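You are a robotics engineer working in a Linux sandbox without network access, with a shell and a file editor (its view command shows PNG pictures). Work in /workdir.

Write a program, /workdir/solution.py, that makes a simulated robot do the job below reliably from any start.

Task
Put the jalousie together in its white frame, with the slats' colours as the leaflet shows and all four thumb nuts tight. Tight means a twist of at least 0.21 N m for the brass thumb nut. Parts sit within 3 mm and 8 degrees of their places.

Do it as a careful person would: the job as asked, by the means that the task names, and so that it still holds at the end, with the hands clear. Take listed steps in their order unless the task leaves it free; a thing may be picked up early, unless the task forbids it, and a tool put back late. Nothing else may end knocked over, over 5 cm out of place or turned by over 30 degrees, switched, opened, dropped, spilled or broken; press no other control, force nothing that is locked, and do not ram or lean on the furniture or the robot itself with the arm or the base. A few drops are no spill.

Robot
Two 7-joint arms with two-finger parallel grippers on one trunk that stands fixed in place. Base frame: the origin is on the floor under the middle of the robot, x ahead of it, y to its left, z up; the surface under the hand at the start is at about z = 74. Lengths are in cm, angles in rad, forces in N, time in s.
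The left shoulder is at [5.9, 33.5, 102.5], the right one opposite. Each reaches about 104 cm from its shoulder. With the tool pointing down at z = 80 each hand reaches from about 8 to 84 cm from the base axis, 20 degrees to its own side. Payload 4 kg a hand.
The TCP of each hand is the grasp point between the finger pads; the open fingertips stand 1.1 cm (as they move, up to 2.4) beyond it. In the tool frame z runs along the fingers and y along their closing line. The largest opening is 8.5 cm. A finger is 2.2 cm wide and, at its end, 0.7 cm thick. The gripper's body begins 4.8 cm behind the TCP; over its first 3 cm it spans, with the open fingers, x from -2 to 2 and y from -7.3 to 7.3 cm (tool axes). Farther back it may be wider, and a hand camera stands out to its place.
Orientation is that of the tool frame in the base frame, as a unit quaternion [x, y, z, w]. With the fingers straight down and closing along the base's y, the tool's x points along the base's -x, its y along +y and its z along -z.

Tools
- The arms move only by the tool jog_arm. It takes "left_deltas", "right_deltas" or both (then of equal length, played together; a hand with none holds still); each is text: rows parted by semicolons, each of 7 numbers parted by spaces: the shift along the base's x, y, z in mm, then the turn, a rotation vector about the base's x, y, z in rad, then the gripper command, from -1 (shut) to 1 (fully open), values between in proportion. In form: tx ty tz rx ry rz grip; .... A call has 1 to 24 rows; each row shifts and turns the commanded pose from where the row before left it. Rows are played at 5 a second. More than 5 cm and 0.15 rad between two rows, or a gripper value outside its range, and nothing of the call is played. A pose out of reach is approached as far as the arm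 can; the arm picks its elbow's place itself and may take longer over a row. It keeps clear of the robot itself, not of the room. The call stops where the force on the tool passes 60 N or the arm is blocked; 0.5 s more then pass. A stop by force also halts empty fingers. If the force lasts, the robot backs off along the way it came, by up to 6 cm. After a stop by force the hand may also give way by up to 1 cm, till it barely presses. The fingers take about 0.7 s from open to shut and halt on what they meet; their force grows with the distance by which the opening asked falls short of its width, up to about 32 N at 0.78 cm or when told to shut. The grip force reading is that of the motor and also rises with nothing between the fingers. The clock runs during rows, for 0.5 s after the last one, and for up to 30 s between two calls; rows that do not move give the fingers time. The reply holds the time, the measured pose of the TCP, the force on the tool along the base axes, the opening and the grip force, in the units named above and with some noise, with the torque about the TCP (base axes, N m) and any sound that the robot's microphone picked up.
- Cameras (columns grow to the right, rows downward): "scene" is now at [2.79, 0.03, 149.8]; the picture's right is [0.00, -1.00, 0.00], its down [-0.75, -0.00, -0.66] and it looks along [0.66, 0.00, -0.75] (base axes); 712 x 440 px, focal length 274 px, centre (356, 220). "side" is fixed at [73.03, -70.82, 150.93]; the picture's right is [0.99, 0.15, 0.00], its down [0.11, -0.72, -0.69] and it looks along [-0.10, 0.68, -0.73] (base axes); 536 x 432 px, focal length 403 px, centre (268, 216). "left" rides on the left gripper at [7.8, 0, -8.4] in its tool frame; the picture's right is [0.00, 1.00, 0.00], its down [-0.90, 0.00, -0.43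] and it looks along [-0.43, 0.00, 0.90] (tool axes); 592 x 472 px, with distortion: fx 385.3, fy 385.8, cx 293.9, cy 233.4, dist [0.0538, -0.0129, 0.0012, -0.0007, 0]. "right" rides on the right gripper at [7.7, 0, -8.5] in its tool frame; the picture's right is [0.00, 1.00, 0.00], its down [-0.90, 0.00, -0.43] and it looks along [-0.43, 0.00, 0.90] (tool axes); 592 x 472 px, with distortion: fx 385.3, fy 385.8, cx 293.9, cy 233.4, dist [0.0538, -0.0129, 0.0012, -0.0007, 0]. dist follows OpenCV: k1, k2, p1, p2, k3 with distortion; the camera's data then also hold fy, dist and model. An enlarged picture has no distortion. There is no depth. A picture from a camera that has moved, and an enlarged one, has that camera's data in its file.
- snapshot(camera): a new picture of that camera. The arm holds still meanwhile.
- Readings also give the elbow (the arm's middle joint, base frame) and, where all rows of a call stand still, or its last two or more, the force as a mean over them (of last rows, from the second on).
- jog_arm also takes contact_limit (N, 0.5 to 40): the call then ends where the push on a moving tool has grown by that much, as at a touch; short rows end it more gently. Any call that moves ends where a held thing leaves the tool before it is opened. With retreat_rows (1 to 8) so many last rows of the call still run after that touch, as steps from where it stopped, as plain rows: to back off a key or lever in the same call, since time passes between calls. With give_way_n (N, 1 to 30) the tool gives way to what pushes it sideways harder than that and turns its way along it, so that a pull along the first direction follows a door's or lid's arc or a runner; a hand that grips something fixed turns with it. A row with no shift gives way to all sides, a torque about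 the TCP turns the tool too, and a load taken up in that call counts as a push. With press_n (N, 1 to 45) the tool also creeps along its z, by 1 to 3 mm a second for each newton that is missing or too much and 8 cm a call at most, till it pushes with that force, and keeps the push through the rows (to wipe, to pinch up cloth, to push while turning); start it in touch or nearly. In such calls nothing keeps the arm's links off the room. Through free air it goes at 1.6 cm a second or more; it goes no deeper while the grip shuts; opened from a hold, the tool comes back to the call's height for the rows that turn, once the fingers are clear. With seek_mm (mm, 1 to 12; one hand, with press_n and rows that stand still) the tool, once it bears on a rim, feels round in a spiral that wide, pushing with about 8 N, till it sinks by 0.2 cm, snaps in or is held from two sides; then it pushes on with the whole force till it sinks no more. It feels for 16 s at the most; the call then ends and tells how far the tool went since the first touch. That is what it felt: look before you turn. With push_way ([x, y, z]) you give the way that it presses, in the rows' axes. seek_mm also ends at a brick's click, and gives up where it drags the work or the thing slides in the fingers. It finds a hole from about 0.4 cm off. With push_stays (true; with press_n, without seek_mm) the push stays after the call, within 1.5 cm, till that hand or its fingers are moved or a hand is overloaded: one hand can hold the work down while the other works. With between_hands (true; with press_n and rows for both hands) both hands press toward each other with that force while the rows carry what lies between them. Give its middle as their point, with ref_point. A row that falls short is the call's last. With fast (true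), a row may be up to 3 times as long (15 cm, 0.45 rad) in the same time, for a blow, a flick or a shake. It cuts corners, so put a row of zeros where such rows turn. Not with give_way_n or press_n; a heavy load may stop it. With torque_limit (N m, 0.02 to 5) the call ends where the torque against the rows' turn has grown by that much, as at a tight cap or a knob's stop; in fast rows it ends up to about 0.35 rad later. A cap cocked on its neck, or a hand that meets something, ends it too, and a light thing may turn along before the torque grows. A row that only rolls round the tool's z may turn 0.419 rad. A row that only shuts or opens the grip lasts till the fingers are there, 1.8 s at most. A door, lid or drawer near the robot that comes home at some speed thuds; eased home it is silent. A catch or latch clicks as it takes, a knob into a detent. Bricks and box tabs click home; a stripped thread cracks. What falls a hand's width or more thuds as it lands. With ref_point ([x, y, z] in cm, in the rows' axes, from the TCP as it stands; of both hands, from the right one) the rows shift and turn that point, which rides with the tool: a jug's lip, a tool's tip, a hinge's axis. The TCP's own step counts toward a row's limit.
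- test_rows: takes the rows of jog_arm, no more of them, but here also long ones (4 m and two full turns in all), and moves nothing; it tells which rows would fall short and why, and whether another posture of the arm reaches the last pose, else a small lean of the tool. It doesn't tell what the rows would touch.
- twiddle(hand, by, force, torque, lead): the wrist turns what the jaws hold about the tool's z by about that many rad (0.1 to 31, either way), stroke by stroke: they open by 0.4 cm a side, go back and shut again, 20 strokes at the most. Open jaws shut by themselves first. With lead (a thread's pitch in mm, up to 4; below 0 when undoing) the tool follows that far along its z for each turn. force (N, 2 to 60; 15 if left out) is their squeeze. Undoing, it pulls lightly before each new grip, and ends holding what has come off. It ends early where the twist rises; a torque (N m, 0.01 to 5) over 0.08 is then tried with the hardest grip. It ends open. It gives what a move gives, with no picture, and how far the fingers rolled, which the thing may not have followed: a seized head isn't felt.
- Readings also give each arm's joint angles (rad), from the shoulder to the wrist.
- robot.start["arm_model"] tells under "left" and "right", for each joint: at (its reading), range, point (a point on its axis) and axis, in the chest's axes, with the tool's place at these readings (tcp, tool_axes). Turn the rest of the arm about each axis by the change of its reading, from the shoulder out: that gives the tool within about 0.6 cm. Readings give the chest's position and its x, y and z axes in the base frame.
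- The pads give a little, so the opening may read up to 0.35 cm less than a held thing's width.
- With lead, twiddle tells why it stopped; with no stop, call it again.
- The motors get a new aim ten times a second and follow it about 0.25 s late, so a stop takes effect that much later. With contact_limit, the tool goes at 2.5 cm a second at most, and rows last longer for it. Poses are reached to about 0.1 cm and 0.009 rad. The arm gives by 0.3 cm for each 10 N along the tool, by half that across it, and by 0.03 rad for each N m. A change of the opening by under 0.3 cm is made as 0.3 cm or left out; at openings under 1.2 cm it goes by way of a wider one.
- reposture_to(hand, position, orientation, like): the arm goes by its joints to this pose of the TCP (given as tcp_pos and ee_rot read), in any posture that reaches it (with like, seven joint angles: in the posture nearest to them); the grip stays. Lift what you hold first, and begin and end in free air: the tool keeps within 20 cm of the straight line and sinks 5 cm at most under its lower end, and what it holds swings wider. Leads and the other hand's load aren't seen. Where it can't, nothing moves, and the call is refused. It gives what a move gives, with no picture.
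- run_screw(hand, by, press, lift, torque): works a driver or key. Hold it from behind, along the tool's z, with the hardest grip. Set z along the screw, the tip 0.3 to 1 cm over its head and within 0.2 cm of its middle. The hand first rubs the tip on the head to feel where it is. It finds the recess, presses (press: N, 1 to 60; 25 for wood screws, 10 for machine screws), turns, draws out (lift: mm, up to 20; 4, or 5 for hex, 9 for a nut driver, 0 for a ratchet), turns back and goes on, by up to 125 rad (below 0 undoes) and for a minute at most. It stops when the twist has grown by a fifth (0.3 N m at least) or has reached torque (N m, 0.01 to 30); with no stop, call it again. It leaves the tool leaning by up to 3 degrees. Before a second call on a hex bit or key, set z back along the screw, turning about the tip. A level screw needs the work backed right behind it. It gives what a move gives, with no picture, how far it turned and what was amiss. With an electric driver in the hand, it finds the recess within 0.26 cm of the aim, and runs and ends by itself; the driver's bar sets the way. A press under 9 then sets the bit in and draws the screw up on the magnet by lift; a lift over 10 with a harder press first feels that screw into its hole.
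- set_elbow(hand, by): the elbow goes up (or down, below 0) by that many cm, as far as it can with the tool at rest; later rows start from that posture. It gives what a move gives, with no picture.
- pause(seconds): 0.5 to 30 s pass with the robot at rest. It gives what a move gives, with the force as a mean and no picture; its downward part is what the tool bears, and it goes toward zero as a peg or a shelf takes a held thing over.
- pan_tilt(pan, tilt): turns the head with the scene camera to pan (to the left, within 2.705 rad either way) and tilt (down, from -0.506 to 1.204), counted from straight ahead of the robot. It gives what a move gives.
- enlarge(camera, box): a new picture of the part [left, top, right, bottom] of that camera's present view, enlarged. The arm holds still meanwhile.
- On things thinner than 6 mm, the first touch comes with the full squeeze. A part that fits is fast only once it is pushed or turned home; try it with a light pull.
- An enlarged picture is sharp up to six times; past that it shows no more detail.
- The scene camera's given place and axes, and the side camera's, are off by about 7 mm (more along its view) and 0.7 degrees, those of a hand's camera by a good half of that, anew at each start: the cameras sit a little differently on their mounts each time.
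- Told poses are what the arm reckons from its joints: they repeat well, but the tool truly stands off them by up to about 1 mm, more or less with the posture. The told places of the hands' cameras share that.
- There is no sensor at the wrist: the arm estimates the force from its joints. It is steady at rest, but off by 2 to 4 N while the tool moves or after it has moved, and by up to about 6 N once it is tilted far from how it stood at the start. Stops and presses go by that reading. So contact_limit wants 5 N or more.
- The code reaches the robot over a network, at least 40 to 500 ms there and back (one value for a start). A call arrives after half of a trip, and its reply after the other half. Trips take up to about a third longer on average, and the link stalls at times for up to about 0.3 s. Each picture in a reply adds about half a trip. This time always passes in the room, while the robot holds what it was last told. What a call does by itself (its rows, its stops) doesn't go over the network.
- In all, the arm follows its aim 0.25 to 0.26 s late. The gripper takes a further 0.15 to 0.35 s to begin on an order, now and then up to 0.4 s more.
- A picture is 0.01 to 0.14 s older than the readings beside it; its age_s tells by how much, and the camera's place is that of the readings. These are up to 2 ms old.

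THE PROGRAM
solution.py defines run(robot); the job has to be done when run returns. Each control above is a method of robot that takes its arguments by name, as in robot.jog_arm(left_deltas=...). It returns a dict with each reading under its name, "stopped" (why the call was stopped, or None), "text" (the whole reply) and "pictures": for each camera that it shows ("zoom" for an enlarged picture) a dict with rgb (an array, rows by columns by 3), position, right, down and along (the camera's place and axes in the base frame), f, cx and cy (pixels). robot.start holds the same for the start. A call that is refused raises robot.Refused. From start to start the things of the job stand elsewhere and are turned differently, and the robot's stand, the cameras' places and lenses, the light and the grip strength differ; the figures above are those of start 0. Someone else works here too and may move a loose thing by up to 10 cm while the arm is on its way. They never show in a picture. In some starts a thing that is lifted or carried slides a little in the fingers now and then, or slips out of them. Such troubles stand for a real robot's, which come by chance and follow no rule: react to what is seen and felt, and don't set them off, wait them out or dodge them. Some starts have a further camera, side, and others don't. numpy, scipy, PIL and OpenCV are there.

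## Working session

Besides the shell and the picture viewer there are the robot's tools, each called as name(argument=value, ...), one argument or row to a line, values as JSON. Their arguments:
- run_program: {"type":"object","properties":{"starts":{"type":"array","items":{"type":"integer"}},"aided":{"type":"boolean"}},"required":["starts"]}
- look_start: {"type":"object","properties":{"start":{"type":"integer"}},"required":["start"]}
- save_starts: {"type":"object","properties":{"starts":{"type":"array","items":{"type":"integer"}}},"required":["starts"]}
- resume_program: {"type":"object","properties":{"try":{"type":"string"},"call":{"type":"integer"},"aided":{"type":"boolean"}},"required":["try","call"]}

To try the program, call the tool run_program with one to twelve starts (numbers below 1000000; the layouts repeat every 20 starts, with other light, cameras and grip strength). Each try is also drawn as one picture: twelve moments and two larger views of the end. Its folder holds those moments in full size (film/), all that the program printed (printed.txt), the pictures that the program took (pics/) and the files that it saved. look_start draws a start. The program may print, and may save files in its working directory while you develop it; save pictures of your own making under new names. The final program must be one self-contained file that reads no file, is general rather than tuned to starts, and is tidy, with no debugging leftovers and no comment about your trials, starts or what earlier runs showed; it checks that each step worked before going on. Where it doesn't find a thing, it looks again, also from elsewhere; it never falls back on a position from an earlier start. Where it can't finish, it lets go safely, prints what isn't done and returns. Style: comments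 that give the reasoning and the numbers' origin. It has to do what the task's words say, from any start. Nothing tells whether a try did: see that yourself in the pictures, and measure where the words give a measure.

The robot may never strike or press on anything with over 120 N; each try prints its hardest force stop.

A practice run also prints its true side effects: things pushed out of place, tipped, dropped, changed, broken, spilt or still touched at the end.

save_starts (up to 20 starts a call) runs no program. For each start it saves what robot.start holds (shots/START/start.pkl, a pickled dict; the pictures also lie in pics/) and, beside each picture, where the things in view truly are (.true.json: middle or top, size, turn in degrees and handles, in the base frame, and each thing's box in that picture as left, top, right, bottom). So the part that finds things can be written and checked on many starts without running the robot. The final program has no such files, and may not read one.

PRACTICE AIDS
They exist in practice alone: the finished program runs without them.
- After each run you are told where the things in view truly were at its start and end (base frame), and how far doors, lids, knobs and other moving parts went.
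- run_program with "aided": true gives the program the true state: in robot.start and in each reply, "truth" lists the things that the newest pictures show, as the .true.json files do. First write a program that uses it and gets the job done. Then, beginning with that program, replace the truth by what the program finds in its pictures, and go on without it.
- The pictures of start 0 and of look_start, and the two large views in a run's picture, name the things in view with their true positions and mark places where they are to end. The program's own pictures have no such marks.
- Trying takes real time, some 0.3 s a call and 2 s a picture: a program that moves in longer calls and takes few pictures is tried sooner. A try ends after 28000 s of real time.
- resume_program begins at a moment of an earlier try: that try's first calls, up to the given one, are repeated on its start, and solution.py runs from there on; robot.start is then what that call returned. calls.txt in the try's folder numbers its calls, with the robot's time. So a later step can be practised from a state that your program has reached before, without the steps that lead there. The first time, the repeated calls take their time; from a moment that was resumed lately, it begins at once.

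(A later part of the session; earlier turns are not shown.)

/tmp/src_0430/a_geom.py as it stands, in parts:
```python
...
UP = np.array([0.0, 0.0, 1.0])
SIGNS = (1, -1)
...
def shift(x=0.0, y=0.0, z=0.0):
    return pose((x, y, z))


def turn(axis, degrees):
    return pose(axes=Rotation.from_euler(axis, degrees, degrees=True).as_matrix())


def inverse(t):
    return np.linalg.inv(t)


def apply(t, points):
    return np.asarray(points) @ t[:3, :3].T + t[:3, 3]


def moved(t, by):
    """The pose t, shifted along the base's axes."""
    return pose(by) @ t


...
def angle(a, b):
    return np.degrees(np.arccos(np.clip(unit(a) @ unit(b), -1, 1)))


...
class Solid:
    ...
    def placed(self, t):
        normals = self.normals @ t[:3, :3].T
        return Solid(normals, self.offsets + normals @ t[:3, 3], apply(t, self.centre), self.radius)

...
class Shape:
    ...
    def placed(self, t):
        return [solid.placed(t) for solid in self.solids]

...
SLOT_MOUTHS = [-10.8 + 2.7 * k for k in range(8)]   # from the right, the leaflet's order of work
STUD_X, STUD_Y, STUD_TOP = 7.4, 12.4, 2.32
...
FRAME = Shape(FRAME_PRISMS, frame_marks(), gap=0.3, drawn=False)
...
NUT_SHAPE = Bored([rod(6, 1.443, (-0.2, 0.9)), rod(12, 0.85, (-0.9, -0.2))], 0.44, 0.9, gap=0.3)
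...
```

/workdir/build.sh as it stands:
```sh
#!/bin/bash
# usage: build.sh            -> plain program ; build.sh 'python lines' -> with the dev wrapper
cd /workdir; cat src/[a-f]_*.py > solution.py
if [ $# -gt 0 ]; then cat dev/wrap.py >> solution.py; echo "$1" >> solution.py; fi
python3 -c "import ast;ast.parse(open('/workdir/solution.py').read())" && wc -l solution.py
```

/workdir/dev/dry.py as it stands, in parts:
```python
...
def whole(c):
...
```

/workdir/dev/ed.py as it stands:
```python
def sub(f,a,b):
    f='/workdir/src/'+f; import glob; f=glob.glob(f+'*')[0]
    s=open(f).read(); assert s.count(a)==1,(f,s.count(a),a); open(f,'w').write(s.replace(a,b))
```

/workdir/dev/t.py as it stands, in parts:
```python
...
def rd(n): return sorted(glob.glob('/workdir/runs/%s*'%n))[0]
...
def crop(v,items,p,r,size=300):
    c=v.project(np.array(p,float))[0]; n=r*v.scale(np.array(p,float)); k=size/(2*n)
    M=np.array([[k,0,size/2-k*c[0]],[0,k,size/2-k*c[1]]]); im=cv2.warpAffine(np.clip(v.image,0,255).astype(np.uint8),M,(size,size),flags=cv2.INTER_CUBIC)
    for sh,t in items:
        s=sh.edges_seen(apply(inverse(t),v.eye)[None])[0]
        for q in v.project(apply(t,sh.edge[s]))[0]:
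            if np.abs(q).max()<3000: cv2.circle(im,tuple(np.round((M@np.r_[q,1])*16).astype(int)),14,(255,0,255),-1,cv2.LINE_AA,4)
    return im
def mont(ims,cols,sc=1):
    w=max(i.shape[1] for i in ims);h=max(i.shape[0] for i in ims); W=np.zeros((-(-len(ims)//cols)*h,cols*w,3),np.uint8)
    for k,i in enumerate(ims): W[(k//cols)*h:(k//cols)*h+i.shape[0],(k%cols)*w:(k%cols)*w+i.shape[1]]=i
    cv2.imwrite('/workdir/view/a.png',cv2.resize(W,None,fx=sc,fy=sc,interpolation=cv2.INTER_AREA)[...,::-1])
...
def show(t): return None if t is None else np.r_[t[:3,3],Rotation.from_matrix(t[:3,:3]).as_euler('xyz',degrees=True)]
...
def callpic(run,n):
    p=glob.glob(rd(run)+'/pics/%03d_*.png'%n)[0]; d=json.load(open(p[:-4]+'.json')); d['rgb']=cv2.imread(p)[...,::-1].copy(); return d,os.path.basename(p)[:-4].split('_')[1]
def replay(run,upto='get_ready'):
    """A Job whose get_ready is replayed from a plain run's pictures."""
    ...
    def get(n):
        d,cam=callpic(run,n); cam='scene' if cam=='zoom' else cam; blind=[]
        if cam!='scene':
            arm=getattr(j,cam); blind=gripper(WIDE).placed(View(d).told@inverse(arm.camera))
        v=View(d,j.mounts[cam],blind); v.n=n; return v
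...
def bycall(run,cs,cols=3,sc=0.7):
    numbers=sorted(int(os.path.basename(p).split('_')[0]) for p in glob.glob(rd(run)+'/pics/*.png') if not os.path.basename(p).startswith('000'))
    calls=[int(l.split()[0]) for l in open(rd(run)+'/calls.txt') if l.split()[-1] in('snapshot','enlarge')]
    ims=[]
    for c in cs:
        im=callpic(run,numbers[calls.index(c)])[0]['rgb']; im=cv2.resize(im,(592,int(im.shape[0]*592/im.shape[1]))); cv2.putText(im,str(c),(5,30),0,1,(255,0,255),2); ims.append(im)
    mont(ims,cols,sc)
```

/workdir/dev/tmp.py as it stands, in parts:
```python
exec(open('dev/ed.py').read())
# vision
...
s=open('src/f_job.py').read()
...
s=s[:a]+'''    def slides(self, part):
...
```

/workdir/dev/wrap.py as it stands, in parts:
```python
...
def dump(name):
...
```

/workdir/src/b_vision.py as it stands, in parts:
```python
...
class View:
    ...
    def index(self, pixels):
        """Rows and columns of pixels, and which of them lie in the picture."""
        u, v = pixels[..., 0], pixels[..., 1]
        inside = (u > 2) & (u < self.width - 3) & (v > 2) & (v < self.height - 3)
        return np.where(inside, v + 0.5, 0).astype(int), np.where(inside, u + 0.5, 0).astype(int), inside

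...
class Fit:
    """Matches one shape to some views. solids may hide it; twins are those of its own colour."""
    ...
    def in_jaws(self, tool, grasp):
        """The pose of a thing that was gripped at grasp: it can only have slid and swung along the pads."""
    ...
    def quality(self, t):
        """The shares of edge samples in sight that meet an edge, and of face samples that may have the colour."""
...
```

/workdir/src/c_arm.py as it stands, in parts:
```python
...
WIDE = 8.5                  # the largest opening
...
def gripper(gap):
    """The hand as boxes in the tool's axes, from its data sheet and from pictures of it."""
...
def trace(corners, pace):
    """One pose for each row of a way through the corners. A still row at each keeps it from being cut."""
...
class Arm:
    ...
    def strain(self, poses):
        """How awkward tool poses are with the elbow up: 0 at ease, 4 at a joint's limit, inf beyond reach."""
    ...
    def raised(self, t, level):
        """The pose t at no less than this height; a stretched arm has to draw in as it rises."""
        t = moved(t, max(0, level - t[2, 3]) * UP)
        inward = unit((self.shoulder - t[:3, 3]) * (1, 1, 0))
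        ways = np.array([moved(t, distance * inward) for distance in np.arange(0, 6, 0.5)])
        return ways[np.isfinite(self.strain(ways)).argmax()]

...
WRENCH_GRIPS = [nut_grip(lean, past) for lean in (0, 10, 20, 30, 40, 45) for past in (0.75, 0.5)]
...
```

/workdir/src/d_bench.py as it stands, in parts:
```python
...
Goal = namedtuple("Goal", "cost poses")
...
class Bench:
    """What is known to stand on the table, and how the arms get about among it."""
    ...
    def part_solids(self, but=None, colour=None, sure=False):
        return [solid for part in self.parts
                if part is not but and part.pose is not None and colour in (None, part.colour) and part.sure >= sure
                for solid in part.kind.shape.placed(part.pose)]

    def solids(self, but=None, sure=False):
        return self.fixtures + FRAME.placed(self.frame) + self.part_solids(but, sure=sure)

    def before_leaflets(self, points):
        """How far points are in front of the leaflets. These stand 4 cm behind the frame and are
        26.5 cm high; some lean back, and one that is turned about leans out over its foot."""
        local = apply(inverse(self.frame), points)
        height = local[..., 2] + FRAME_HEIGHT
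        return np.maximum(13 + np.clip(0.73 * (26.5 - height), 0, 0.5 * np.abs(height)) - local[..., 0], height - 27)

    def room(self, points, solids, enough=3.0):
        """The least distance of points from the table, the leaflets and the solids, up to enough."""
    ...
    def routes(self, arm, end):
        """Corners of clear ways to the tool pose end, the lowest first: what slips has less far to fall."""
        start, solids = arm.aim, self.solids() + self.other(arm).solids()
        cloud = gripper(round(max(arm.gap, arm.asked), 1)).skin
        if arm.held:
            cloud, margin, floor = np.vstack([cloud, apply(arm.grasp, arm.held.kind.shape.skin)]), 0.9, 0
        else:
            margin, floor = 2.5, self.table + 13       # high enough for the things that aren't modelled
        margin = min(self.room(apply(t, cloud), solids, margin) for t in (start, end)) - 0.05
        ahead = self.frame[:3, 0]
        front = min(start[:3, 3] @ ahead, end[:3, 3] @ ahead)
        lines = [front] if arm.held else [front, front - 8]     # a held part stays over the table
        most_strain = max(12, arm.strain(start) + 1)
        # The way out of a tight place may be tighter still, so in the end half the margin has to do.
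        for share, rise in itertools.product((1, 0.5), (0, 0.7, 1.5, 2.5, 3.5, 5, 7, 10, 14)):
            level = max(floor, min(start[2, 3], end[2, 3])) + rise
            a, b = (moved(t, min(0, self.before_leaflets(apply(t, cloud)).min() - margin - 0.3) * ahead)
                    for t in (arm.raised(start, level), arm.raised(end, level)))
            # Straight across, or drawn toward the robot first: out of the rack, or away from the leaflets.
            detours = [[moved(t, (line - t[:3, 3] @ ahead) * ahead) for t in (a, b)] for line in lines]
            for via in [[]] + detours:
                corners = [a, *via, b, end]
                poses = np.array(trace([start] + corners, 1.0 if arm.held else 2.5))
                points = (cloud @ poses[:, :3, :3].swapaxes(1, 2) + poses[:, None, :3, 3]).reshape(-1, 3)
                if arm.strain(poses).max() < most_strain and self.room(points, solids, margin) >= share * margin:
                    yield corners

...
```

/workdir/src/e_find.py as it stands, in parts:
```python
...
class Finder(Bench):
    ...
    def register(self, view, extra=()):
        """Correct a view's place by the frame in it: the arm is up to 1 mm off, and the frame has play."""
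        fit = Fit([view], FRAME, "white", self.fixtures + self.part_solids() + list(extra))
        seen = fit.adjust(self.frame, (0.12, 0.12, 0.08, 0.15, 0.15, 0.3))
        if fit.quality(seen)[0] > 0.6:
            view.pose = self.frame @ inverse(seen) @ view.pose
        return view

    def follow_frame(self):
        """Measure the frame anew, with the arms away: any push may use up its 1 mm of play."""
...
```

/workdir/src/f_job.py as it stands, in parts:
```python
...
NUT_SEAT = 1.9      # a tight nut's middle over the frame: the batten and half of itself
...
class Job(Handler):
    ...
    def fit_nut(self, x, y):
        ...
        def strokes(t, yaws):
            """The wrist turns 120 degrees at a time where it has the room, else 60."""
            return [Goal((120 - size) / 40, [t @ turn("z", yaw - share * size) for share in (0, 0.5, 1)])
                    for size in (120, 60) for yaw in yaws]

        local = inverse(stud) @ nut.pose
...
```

```bash
cd /workdir && export OMP_NUM_THREADS=1 OPENBLAS_NUM_THREADS=1 && cat > dev/q26.py <<'E'
exec(open('/workdir/dev/dry.py').read().split("if __name__=='__main__':\n    first")[0])
old=Bench.routes; seen=set()
def routes(s,arm,end):
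    r=list(itertools.islice(old(s,arm,end),1))
    key=tuple(np.round(np.r_[arm.aim[:3,3],end[:3,3]]))
    if not r and key not in seen:
        seen.add(key); cloud=gripper(round(max(arm.gap,arm.asked),1)).skin
        print('NO ROUTE',arm.name,bool(arm.held),show(arm.aim).round(1),show(end).round(1),'strain',arm.strain(arm.aim).round(1),arm.strain(end).round(1),'room',[round(s.room(apply(t,cloud),s.solids()),2) for t in(arm.aim,end)])
        for rise in (0,3,7):
            level=(min(arm.aim[2,3],end[2,3]) if arm.held else max(s.table+13,min(arm.aim[2,3],end[2,3])))+rise
            P=np.array(trace([arm.aim,arm.raised(arm.aim,level),arm.raised(end,level),end],2.5)); print('  ',rise,arm.strain(P).round(0),np.round([s.room(apply(t,cloud),s.solids()) for t in P],1))
    return iter(r)
Bench.routes=routes
for c in eval(sys.argv[1]): print(whole(c)[2])
E
python dev/q26.py "[(19,4,11),(11,2,11),(6,1,11)]"
```

```text
NO ROUTE right False [  59.3  -42.4   84.3 -158.2  -37.9    6.2] [ 61.8 -38.1  83.9 180.  -15.   14.6] strain 2.4 0.1 room [3.0, np.float64(0.57)]
   0 [2. 2. 2. 1. 1. 0. 0. 0. 0. 0. 0.] [ 3.   3.   3.   3.   1.8  0.1 -1.  -1.  -0.6  0.6  0.6]
   3 [2. 2. 2. 2. 1. 0. 0. 0. 0. 0. 0. 0. 0.] [ 3.   3.   2.9  2.9  1.6  0.3 -0.8 -1.7 -1.7 -1.2 -0.9  0.6  0.6]
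   7 [2. 2. 1. 1. 1. 0. 0. 0. 0. 0. 0. 0. 0. 0. 0. 0.] [ 3.   3.   2.6  3.   3.   2.8  1.9  1.6  0.9  0.9 -0.6 -1.7 -1.3 -0.9  0.6  0.6]
NO ROUTE right False [ 53.9 -38.1  94.  180.  -15.   14.6] [ 61.8 -38.1  83.9 180.  -15.   14.6] strain 0.0 0.1 room [3.0, np.float64(0.57)]
   0 [0. 0. 0. 0. 0. 0. 0. 0. 0.] [ 3.   2.2  1.  -0.1 -1.  -1.  -0.6  0.6  0.6]
   3 [0. 0. 0. 0. 0. 0. 0. 0. 0.] [ 3.   1.1 -0.5 -1.7 -1.7 -1.2 -0.9  0.6  0.6]
   7 [0. 0. 0. 0. 0. 0. 0. 0. 0. 0. 0.] [ 3.   1.7  1.2  0.9  0.9 -0.6 -1.7 -1.3 -0.9  0.6  0.6]
[[-14.6, -40.4, -3.4]]
NO ROUTE right True [ 74.  -37.5  78.7 180.  -30.   25.1] [ 81.    6.3  85.1 180.  -30.   59.6] strain 1.8 inf room [np.float64(0.76), np.float64(2.05)]
   0 [ 2.  1.  1.  1.  1.  0.  0.  0.  0.  0.  0.  0.  0.  0.  1.  2.  3.  4.  4. inf inf] [-0.2  0.2  0.5  0.8  1.2  1.3  0.5  0.9  1.2  1.5  1.6  1.7  2.   2.2  2.6  2.8  2.   2.   2.   2.   2. ]
   3 [ 1.  1.  1.  1.  1.  1.  1.  0.  0.  0.  0.  0.  0.  0.  0.  0.  0.  1.  2.  3.  4.  4. inf inf] [1.4 2.5 2.5 2.6 2.8 3.  3.  3.  2.2 2.3 1.4 1.8 2.3 2.4 2.5 2.6 2.8 2.9 3.  2.2 2.  2.  2.  2. ]
   7 [ 1.  1.  0.  0.  0.  0.  0.  0.  0.  0.  0.  0.  0.  0.  0.  0.  0.  0.  1.  2.  3.  4.  4. inf inf] [1.8 3.  3.  3.  3.  3.  3.  3.  3.  3.  3.  2.7 2.6 3.  3.  3.  3.  3.  3.  3.  2.6 2.5 2.5 2.  2. ]
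NO ROUTE right True [ 74.6   6.3  94.  180.  -30.   59.6] [ 81.    6.3  85.1 180.  -30.   59.6] strain 1.2 inf room [3.0, np.float64(2.05)]
   0 [ 2.  2.  3.  3.  4.  4. inf inf] [3. 3. 3. 3. 2. 2. 2. 2.]
   3 [ 2.  2.  3.  4.  4.  4. inf inf] [3.  3.  3.  3.  3.  2.5 2.  2. ]
   7 [ 2.  3.  5.  5.  5.  5. inf inf] [3.  3.  2.  2.  2.2 2.5 2.  2. ]
[]
NO ROUTE right True [ 79.1 -22.2  78.4 180.  -30.  -52.7] [ 76.2 -18.7  85.1 180.  -30.   75.2] strain 1.9 1.2 room [np.float64(0.68), np.float64(1.38)]
   0 [1. 1. 1. 1. 0. 0. 0. 0. 0. 0. 0. 0. 0. 0. 0. 1. 1. 1. 1.] [ 0.9  0.8  0.4  0.2  0.1  0.1  0.2  0.1  0.  -0.4 -0.3 -0.4 -0.5 -0.3  0.   0.2  0.6  1.4  1.4]
   3 [2. 2. 2. 2. 1. 1. 1. 0. 0. 0. 0. 0. 0. 0. 0. 0. 0. 0. 1. 1. 1. 1.] [ 0.9  0.8  0.8  0.4 -0.  -0.3 -0.4 -0.2 -0.1  0.2 -0.  -0.5 -0.4 -0.4 -0.5 -0.5 -0.5 -0.3  0.   0.6  1.4  1.4]
   7 [2. 2. 2. 2. 2. 1. 1. 1. 1. 1. 0. 0. 0. 0. 0. 0. 0. 0. 1. 1. 1. 1. 1. 1. 1.] [ 0.8  0.3 -0.1 -0.1 -0.7 -1.2 -1.5 -1.7 -1.8 -1.7 -1.5 -1.5 -1.6 -1.4 -1.2 -0.9 -0.4 -0.2 -0.1  0.1  0.6  1.4  1.4  1.4  1.4]
[]
```

```bash
cd /workdir && export OMP_NUM_THREADS=1 OPENBLAS_NUM_THREADS=1 && cat > /tmp/e.py <<'E'
exec(open('dev/ed.py').read())
s=open('src/d_bench.py').read()
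a=s.index('        ahead = self.frame[:3, 0]\n        front')
b=s.index('                poses = np.array(trace([start] + corners')
s=s[:a]+'''        ahead, most_strain = self.frame[:3, 0], max(12, arm.strain(start) + 1)

        def drawn_back(t, clearance):
            return moved(t, min(0, self.before_leaflets(apply(t, cloud)).min() - clearance) * ahead)

        # Under a leaning leaflet the hand has to go level for a bit. In the end half the margin has to do.
        for share, clearance, rise in itertools.product((1, 0.5), (0, 5), (0, 0.7, 1.5, 2.5, 3.5, 5, 7, 10, 14)):
            level = max(floor, min(start[2, 3], end[2, 3])) + rise
            first, last = drawn_back(start, clearance), drawn_back(end, clearance)
            a, b = (drawn_back(arm.raised(t, level), margin + 0.3) for t in (first, last))
            # Straight across, or drawn toward the robot first: out of the rack, or away from the leaflets.
            front = min(a[:3, 3] @ ahead, b[:3, 3] @ ahead)
            lines = [front] if arm.held else [front, front - 8]     # a held part stays over the table
            detours = [[moved(t, (line - t[:3, 3] @ ahead) * ahead) for t in (a, b)] for line in lines]
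            for via in [[]] + detours:
                corners = [first, a, *via, b, last, end]
'''+s[b:]
open('src/d_bench.py','w').write(s)
sub('f_','''            """The wrist turns 120 degrees at a time where it has the room, else 60."""
            return [Goal((120 - size) / 40, [t @ turn("z", yaw - share * size) for share in (0, 0.5, 1)])
                    for size in (120, 60) for yaw in yaws]
''','''            """The wrist turns 120 degrees at a time where it has the room, else 60; the nut comes from above."""
            return [Goal((120 - size) / 40, [t @ turn("z", yaw - share * size) @ shift(z=height)
                                             for share, height in ((0, 0), (0.5, 0), (1, 0), (0, 2.5))])
                    for size in (120, 60) for yaw in yaws]
''')
E
python /tmp/e.py; sed -n '/def routes/,/def travel/p' src/d_bench.py; python dev/q26.py "[(19,4,11),(11,2,11),(6,1,11),(2,0,11),(13,0,11)]"
```

```text
    def routes(self, arm, end):
        """Corners of clear ways to the tool pose end, the lowest first: what slips has less far to fall."""
        start, solids = arm.aim, self.solids() + self.other(arm).solids()
        cloud = gripper(round(max(arm.gap, arm.asked), 1)).skin
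        if arm.held:
            cloud, margin, floor = np.vstack([cloud, apply(arm.grasp, arm.held.kind.shape.skin)]), 0.9, 0
        else:
            margin, floor = 2.5, self.table + 13       # high enough for the things that aren't modelled
        margin = min(self.room(apply(t, cloud), solids, margin) for t in (start, end)) - 0.05
        ahead, most_strain = self.frame[:3, 0], max(12, arm.strain(start) + 1)

        def drawn_back(t, clearance):
            return moved(t, min(0, self.before_leaflets(apply(t, cloud)).min() - clearance) * ahead)

        # Under a leaning leaflet the hand has to go level for a bit. In the end half the margin has to do.
        for share, clearance, rise in itertools.product((1, 0.5), (0, 5), (0, 0.7, 1.5, 2.5, 3.5, 5, 7, 10, 14)):
            level = max(floor, min(start[2, 3], end[2, 3])) + rise
            first, last = drawn_back(start, clearance), drawn_back(end, clearance)
            a, b = (drawn_back(arm.raised(t, level), margin + 0.3) for t in (first, last))
            # Straight across, or drawn toward the robot first: out of the rack, or away from the leaflets.
            front = min(a[:3, 3] @ ahead, b[:3, 3] @ ahead)
            lines = [front] if arm.held else [front, front - 8]     # a held part stays over the table
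            detours = [[moved(t, (line - t[:3, 3] @ ahead) * ahead) for t in (a, b)] for line in lines]
            for via in [[]] + detours:
                corners = [first, a, *via, b, last, end]
                poses = np.array(trace([start] + corners, 1.0 if arm.held else 2.5))
                points = (cloud @ poses[:, :3, :3].swapaxes(1, 2) + poses[:, None, :3, 3]).reshape(-1, 3)
                if arm.strain(poses).max() < most_strain and self.room(points, solids, margin) >= share * margin:
                    yield corners

    def travel(self, arm, end):
[]
[]
NO ROUTE right True [ 79.1 -22.2  78.4 180.  -30.  -52.7] [ 76.2 -18.7  85.1 180.  -30.   75.2] strain 1.9 1.2 room [np.float64(0.68), np.float64(1.38)]
   0 [1. 1. 1. 1. 0. 0. 0. 0. 0. 0. 0. 0. 0. 0. 0. 1. 1. 1. 1.] [ 0.9  0.8  0.4  0.2  0.1  0.1  0.2  0.1  0.  -0.4 -0.3 -0.4 -0.5 -0.3  0.   0.2  0.6  1.4  1.4]
   3 [2. 2. 2. 2. 1. 1. 1. 0. 0. 0. 0. 0. 0. 0. 0. 0. 0. 0. 1. 1. 1. 1.] [ 0.9  0.8  0.8  0.4 -0.  -0.3 -0.4 -0.2 -0.1  0.2 -0.  -0.5 -0.4 -0.4 -0.5 -0.5 -0.5 -0.3  0.   0.6  1.4  1.4]
   7 [2. 2. 2. 2. 2. 1. 1. 1. 1. 1. 0. 0. 0. 0. 0. 0. 0. 0. 1. 1. 1. 1. 1. 1. 1.] [ 0.8  0.3 -0.1 -0.1 -0.7 -1.2 -1.5 -1.7 -1.8 -1.7 -1.5 -1.5 -1.6 -1.4 -1.2 -0.9 -0.4 -0.2 -0.1  0.1  0.6  1.4  1.4  1.4  1.4]
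[]
[]
[]
```

```bash
cd /workdir && export OMP_NUM_THREADS=1 OPENBLAS_NUM_THREADS=1 && (python dev/dry.py 11 6 14 > /tmp/dry1.txt 2>&1; python dev/dry.py 1 0 1 > /tmp/dry2.txt 2>&1) & 
cd /workdir; python - <<'E'
exec(open('/workdir/dev/t.py').read())
R='031_start319'
numbers=sorted((int(os.path.basename(p).split('_')[0]),os.path.basename(p).split('_')[1][0]) for p in glob.glob(rd(R)+'/pics/*.png') if not os.path.basename(p).startswith('000'))
calls=[int(l.split()[0]) for l in open(rd(R)+'/calls.txt') if l.split()[-1] in('snapshot','enlarge')]
print(' '.join('%d%s'%(c,n[1]) for c,n in list(zip(calls,numbers))[78:]))
E
```

```text
391z 395z 396z 399r 402r 405r 416z 417s 418z 419z 420z 423r 426r 432l 442l 552l 556z 557z 558z 561r 564r 570l 580l 586l 592l 598l 604l 610l 616l 622l 628l 645z 646s 647z 648z 649z 652r 655r 658r 668r 674r 680r 686r 782r 786z 787z 788z 789z 792r 795r 798r 808r 814r 820r 826r 832r 838r 844r 850r 975r 979z 980z 981z 982z 985l 988l 994r 1004r 1115r 1119z
```

```bash
cd /workdir && export OMP_NUM_THREADS=1 OPENBLAS_NUM_THREADS=1 && python - <<'E'
exec(open('/workdir/dev/t.py').read())
R='031_start319'
bycall(R,[399,402,405,418,423,426,570,580,604,628,668,686],4,.5)
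E
```

```text
(no output)
```

View /workdir/view/a.png

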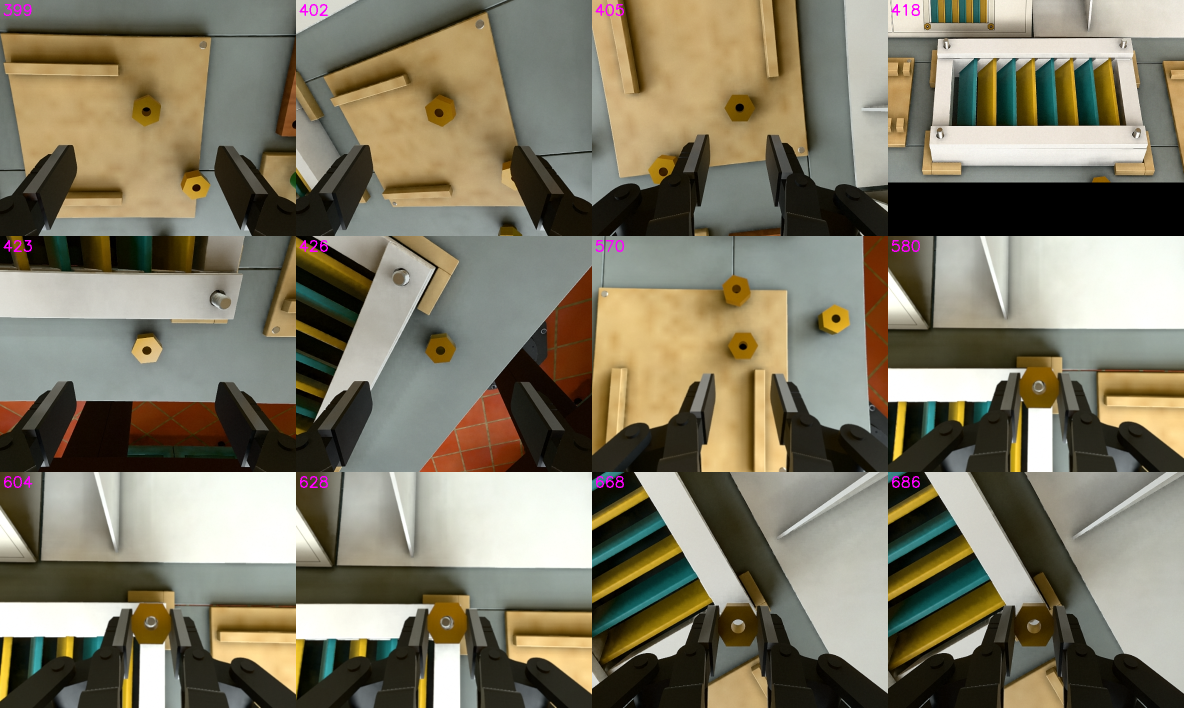

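```bash
cd /workdir && export OMP_NUM_THREADS=1 OPENBLAS_NUM_THREADS=1 && cat > dev/q27.py <<'E'
exec(open('/workdir/dev/t.py').read())
R='031_start319'; j=replay(R); print(show(j.frame),{k:show(m) for k,m in j.mounts.items()})
for k,s in enumerate(j.slats): s.pose=j.frame@shift(y=SLOT_MOUTHS[k])@turn('x',35)@shift(z=-2.39); s.fitted=True
for b,x in zip(j.battens,SIGNS): b.pose=j.frame@shift(x*STUD_X,0,.5)@turn('z',90); b.fitted=True
j.zoom=lambda *a:j.get(557); j.follow_frame(); print(show(j.frame)); ims=[]
for c,(x,y) in ((442,(1,1)),(580,(1,-1)),(586,(1,-1)),(604,(1,-1)),(668,(1,-1)),(674,(1,-1)),(686,(1,-1)),(808,(-1,1)),(814,(-1,1)),(850,(-1,1)),(1004,(-1,-1))):
    v=j.get(c); arm=j.left if 'left' in [p for p in glob.glob(rd(R)+'/pics/%03d_*.png'%v.n)][0] else j.right
    tool=v.told@inverse(arm.camera); v.blind=gripper(2.5).placed(tool)
    grip=min(WRENCH_GRIPS,key=lambda g:angle((tool@inverse(g.tool))[:3,2],UP)+g.cost/10); grasp=inverse(grip.tool)
    rk=v.pose; j.register(v,NUT_SHAPE.placed(tool@grasp)); drift=rk@inverse(v.pose); t=inverse(drift)@tool
    fit=j.fit(j.nuts[0],[v]); f=fit.in_jaws(t,grasp); stud=j.frame@shift(x*STUD_X,y*STUD_Y,STUD_TOP)
    print(c,arm.name,'tool-grasp nut',show(inverse(stud)@tool@grasp)[:5],'drift',(apply(drift,stud[:3,3])-stud[:3,3]).round(2),'found',show(inverse(stud)@f)[:5],np.round(fit.quality(f),2),np.round(Fit([v],FRAME,'white',j.fixtures+j.part_solids()).quality(j.frame),2))
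    if c in(580,604,668,686,808,850): ims.append(crop(v,[(NUT_SHAPE,f),(FRAME,j.frame)],f[:3,3],2.6,380))
mont(ims,3)
E
python dev/q27.py; sed -n 576,592p runs/031_start319/calls.txt | tr '\n' ' '
```

```text
[53.91 -5.57 78.27 -0.   -0.   -0.13] {'scene': array([ 0.43,  0.43, -0.12,  0.54, -0.12, -0.08]), 'left': array([-0.1 ,  0.24,  0.02,  0.08, -0.62, -0.17]), 'right': array([-0.09,  0.35,  0.21,  0.08,  0.44, -0.3 ])}
[53.87 -5.51 78.27 -0.   -0.   -0.35]
442 left tool-grasp nut [ 0.02  0.09  3.05 -0.23  0.21] drift [ 0. -0.  0.] found [ 0.04  0.13  2.9  -0.27 -0.4 ] [0.98 0.99] [0.28 0.48]
580 left tool-grasp nut [ 0.03  0.04  2.99  0.21 -0.26] drift [0. 0. 0.] found [ 0.25  0.04  2.82 -0.08  0.87] [0.93 0.94] [0.34 0.44]
586 left tool-grasp nut [ 0.03  0.01  2.25  0.47 -0.66] drift [ 0.  0. -0.] found [0.26 0.03 2.1  0.96 0.17] [0.95 1.  ] [0.3  0.42]
604 left tool-grasp nut [-0.13  0.11  2.37 -0.46 -0.83] drift [0. 0. 0.] found [ 0.09  0.11  2.14 -0.28 -0.61] [0.98 0.97] [0.31 0.44]
668 right tool-grasp nut [ 0.16  0.12  2.9  -0.03  0.3 ] drift [-0.  0. -0.] found [ 0.17  0.1   2.8   0.55 -0.13] [0.95 0.99] [0.11 0.11]
674 right tool-grasp nut [ 0.24  0.02  2.21 -1.01  0.29] drift [ 0.  0. -0.] found [ 0.24 -0.    2.1  -0.44  0.48] [0.93 0.99] [0.12 0.16]
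686 right tool-grasp nut [ 0.35  0.19  2.23 -0.46  0.35] drift [ 0. -0. -0.] found [0.36 0.17 2.13 0.29 0.36] [0.93 0.99] [0.01 0.12]
808 right tool-grasp nut [ 0.02  0.15  2.67 -0.16  0.1 ] drift [-0.03 -0.19 -0.08] found [ 0.06  0.4   2.71  0.39 -0.94] [0.95 1.  ] [0.87 0.98]
814 right tool-grasp nut [ 0.2  -0.1   1.97 -0.19  0.05] drift [ 0.02 -0.18 -0.06] found [ 0.19  0.14  1.99  0.09 -0.19] [0.94 1.  ] [0.84 0.97]
850 right tool-grasp nut [ 0.33  0.14  1.97 -0.76  0.14] drift [ 0.03 -0.17 -0.06] found [ 0.3   0.37  2.   -0.44  0.13] [1. 1.] [0.86 0.97]
1004 right tool-grasp nut [0.03 0.08 2.64 0.19 0.06] drift [ 0.01 -0.2  -0.04] found [ 0.04  0.23  2.72 -0.22  0.38] [0.96 1.  ] [0.91 0.75]
576 953.2 s jog_arm 577 955.5 s jog_arm 578 955.7 s test_rows 579 959.1 s jog_arm 580 959.1 s snapshot 581 961.3 s jog_arm 582 962.3 s jog_arm 583 963.3 s jog_arm 584 965.3 s jog_arm 585 966.7 s jog_arm 586 966.8 s snapshot 587 969.0 s jog_arm 588 970.0 s jog_arm 589 971.0 s jog_arm 590 972.9 s jog_arm 591 974.3 s jog_arm 592 974.3 s snapshot 
```

View /workdir/view/a.png

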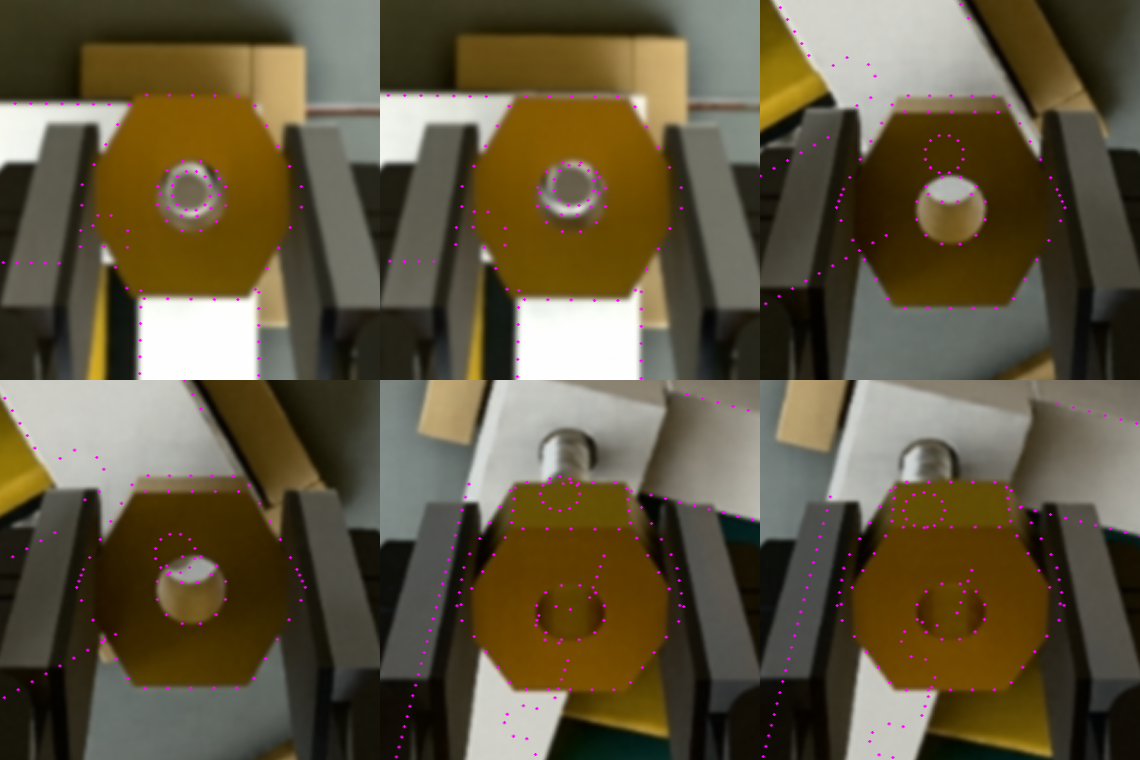

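```bash
cd /workdir && export OMP_NUM_THREADS=1 OPENBLAS_NUM_THREADS=1 && cat > dev/mk.py <<'E'
exec(open('/workdir/dev/t.py').read())
def save(j,path,call):
    st={k:v for k,v in j.__dict__.items() if k not in('link','left','right','arms','numbers','at') and not callable(v)}
    arms=[{k:v for k,v in a.__dict__.items() if k!='link'} for a in j.arms]
    def enc(o):
        if isinstance(o,Part): return dict(o.__dict__,kind=o.kind.name,_t='Part')
        if isinstance(o,Solid): return dict(o.__dict__,_t='Solid')
        if isinstance(o,View): return dict(o.__dict__,cache={},blind=[],image=o.image.astype(np.uint8),_t='View')
        if isinstance(o,list): return [enc(x) for x in o]
        if isinstance(o,dict): return {k:enc(v) for k,v in o.items()}
        return o
    pickle.dump(enc(dict(st=st,arms=arms,call=call,last={})),open(path,'wb'))
def assembled(R,nuts=()):
    j=replay(R); d=pickle.load(open('/workdir/shots/%d/start.pkl'%(int(R.split('start')[1])%20),'rb'))
    for k,s in enumerate(j.slats): s.pose=j.frame@shift(y=SLOT_MOUTHS[k])@turn('x',35)@shift(z=-2.39); s.fitted=True
    for b,x in zip(j.battens,SIGNS): b.pose=j.frame@shift(x*STUD_X,0,.5)@turn('z',90); b.fitted=True
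    for n,(x,y) in zip(j.nuts,nuts): n.pose=j.frame@shift(x*STUD_X,y*STUD_Y,NUT_SEAT); n.fitted=n.sure=True
    for a in j.arms: a.aim=a.home; a.asked=WIDE; a.held=None
    return j
if __name__=='__main__':
    j=assembled('031_start319',[(1,1)]); save(j,'/tmp/r319.pkl',556); print([show(a.camera) for a in j.arms])
E
python dev/mk.py; cat /tmp/dry1.txt /tmp/dry2.txt; ./build.sh 'RESUME="/tmp/r319.pkl"; ONLY=[12,13]
def HOOK(J,steps):
    for a in J.arms: a.aim=a.pose; a.asked=a.gap if a.gap<8 else WIDE'; sed -n 552,558p runs/031_start319/calls.txt
```

```text
[array([  7.64,  -0.04,  -8.35, -25.43,   0.03,  90.  ]), array([  7.62,   0.05,  -8.43, -25.48,   0.01,  89.93])]
2113 solution.py
552 911.9 s snapshot
553 912.0 s test_rows
554 916.0 s jog_arm
555 918.3 s reposture_to
556 918.4 s enlarge
557 919.0 s enlarge
558 919.3 s enlargecat: /tmp/dry2.txt: No such file or directory
```

```bash
cd /workdir; cat /tmp/dry1.txt; echo ---; cat /tmp/dry2.txt; echo ---; ps aux | grep dry.py | head; ls; ls -t tries 2>/dev/null | head
```

```text
---
---
agent     9287  0.0  0.0   4320  2664 ?        S    06:18   0:00 grep dry.py
build.sh
dev
lg.sh
log.txt
mont.py
pics
runs
sh.py
shots
sl.sh
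solution.py
src
start0
tools_dump.py
viewcat: /tmp/dry2.txt: No such file or directory
```

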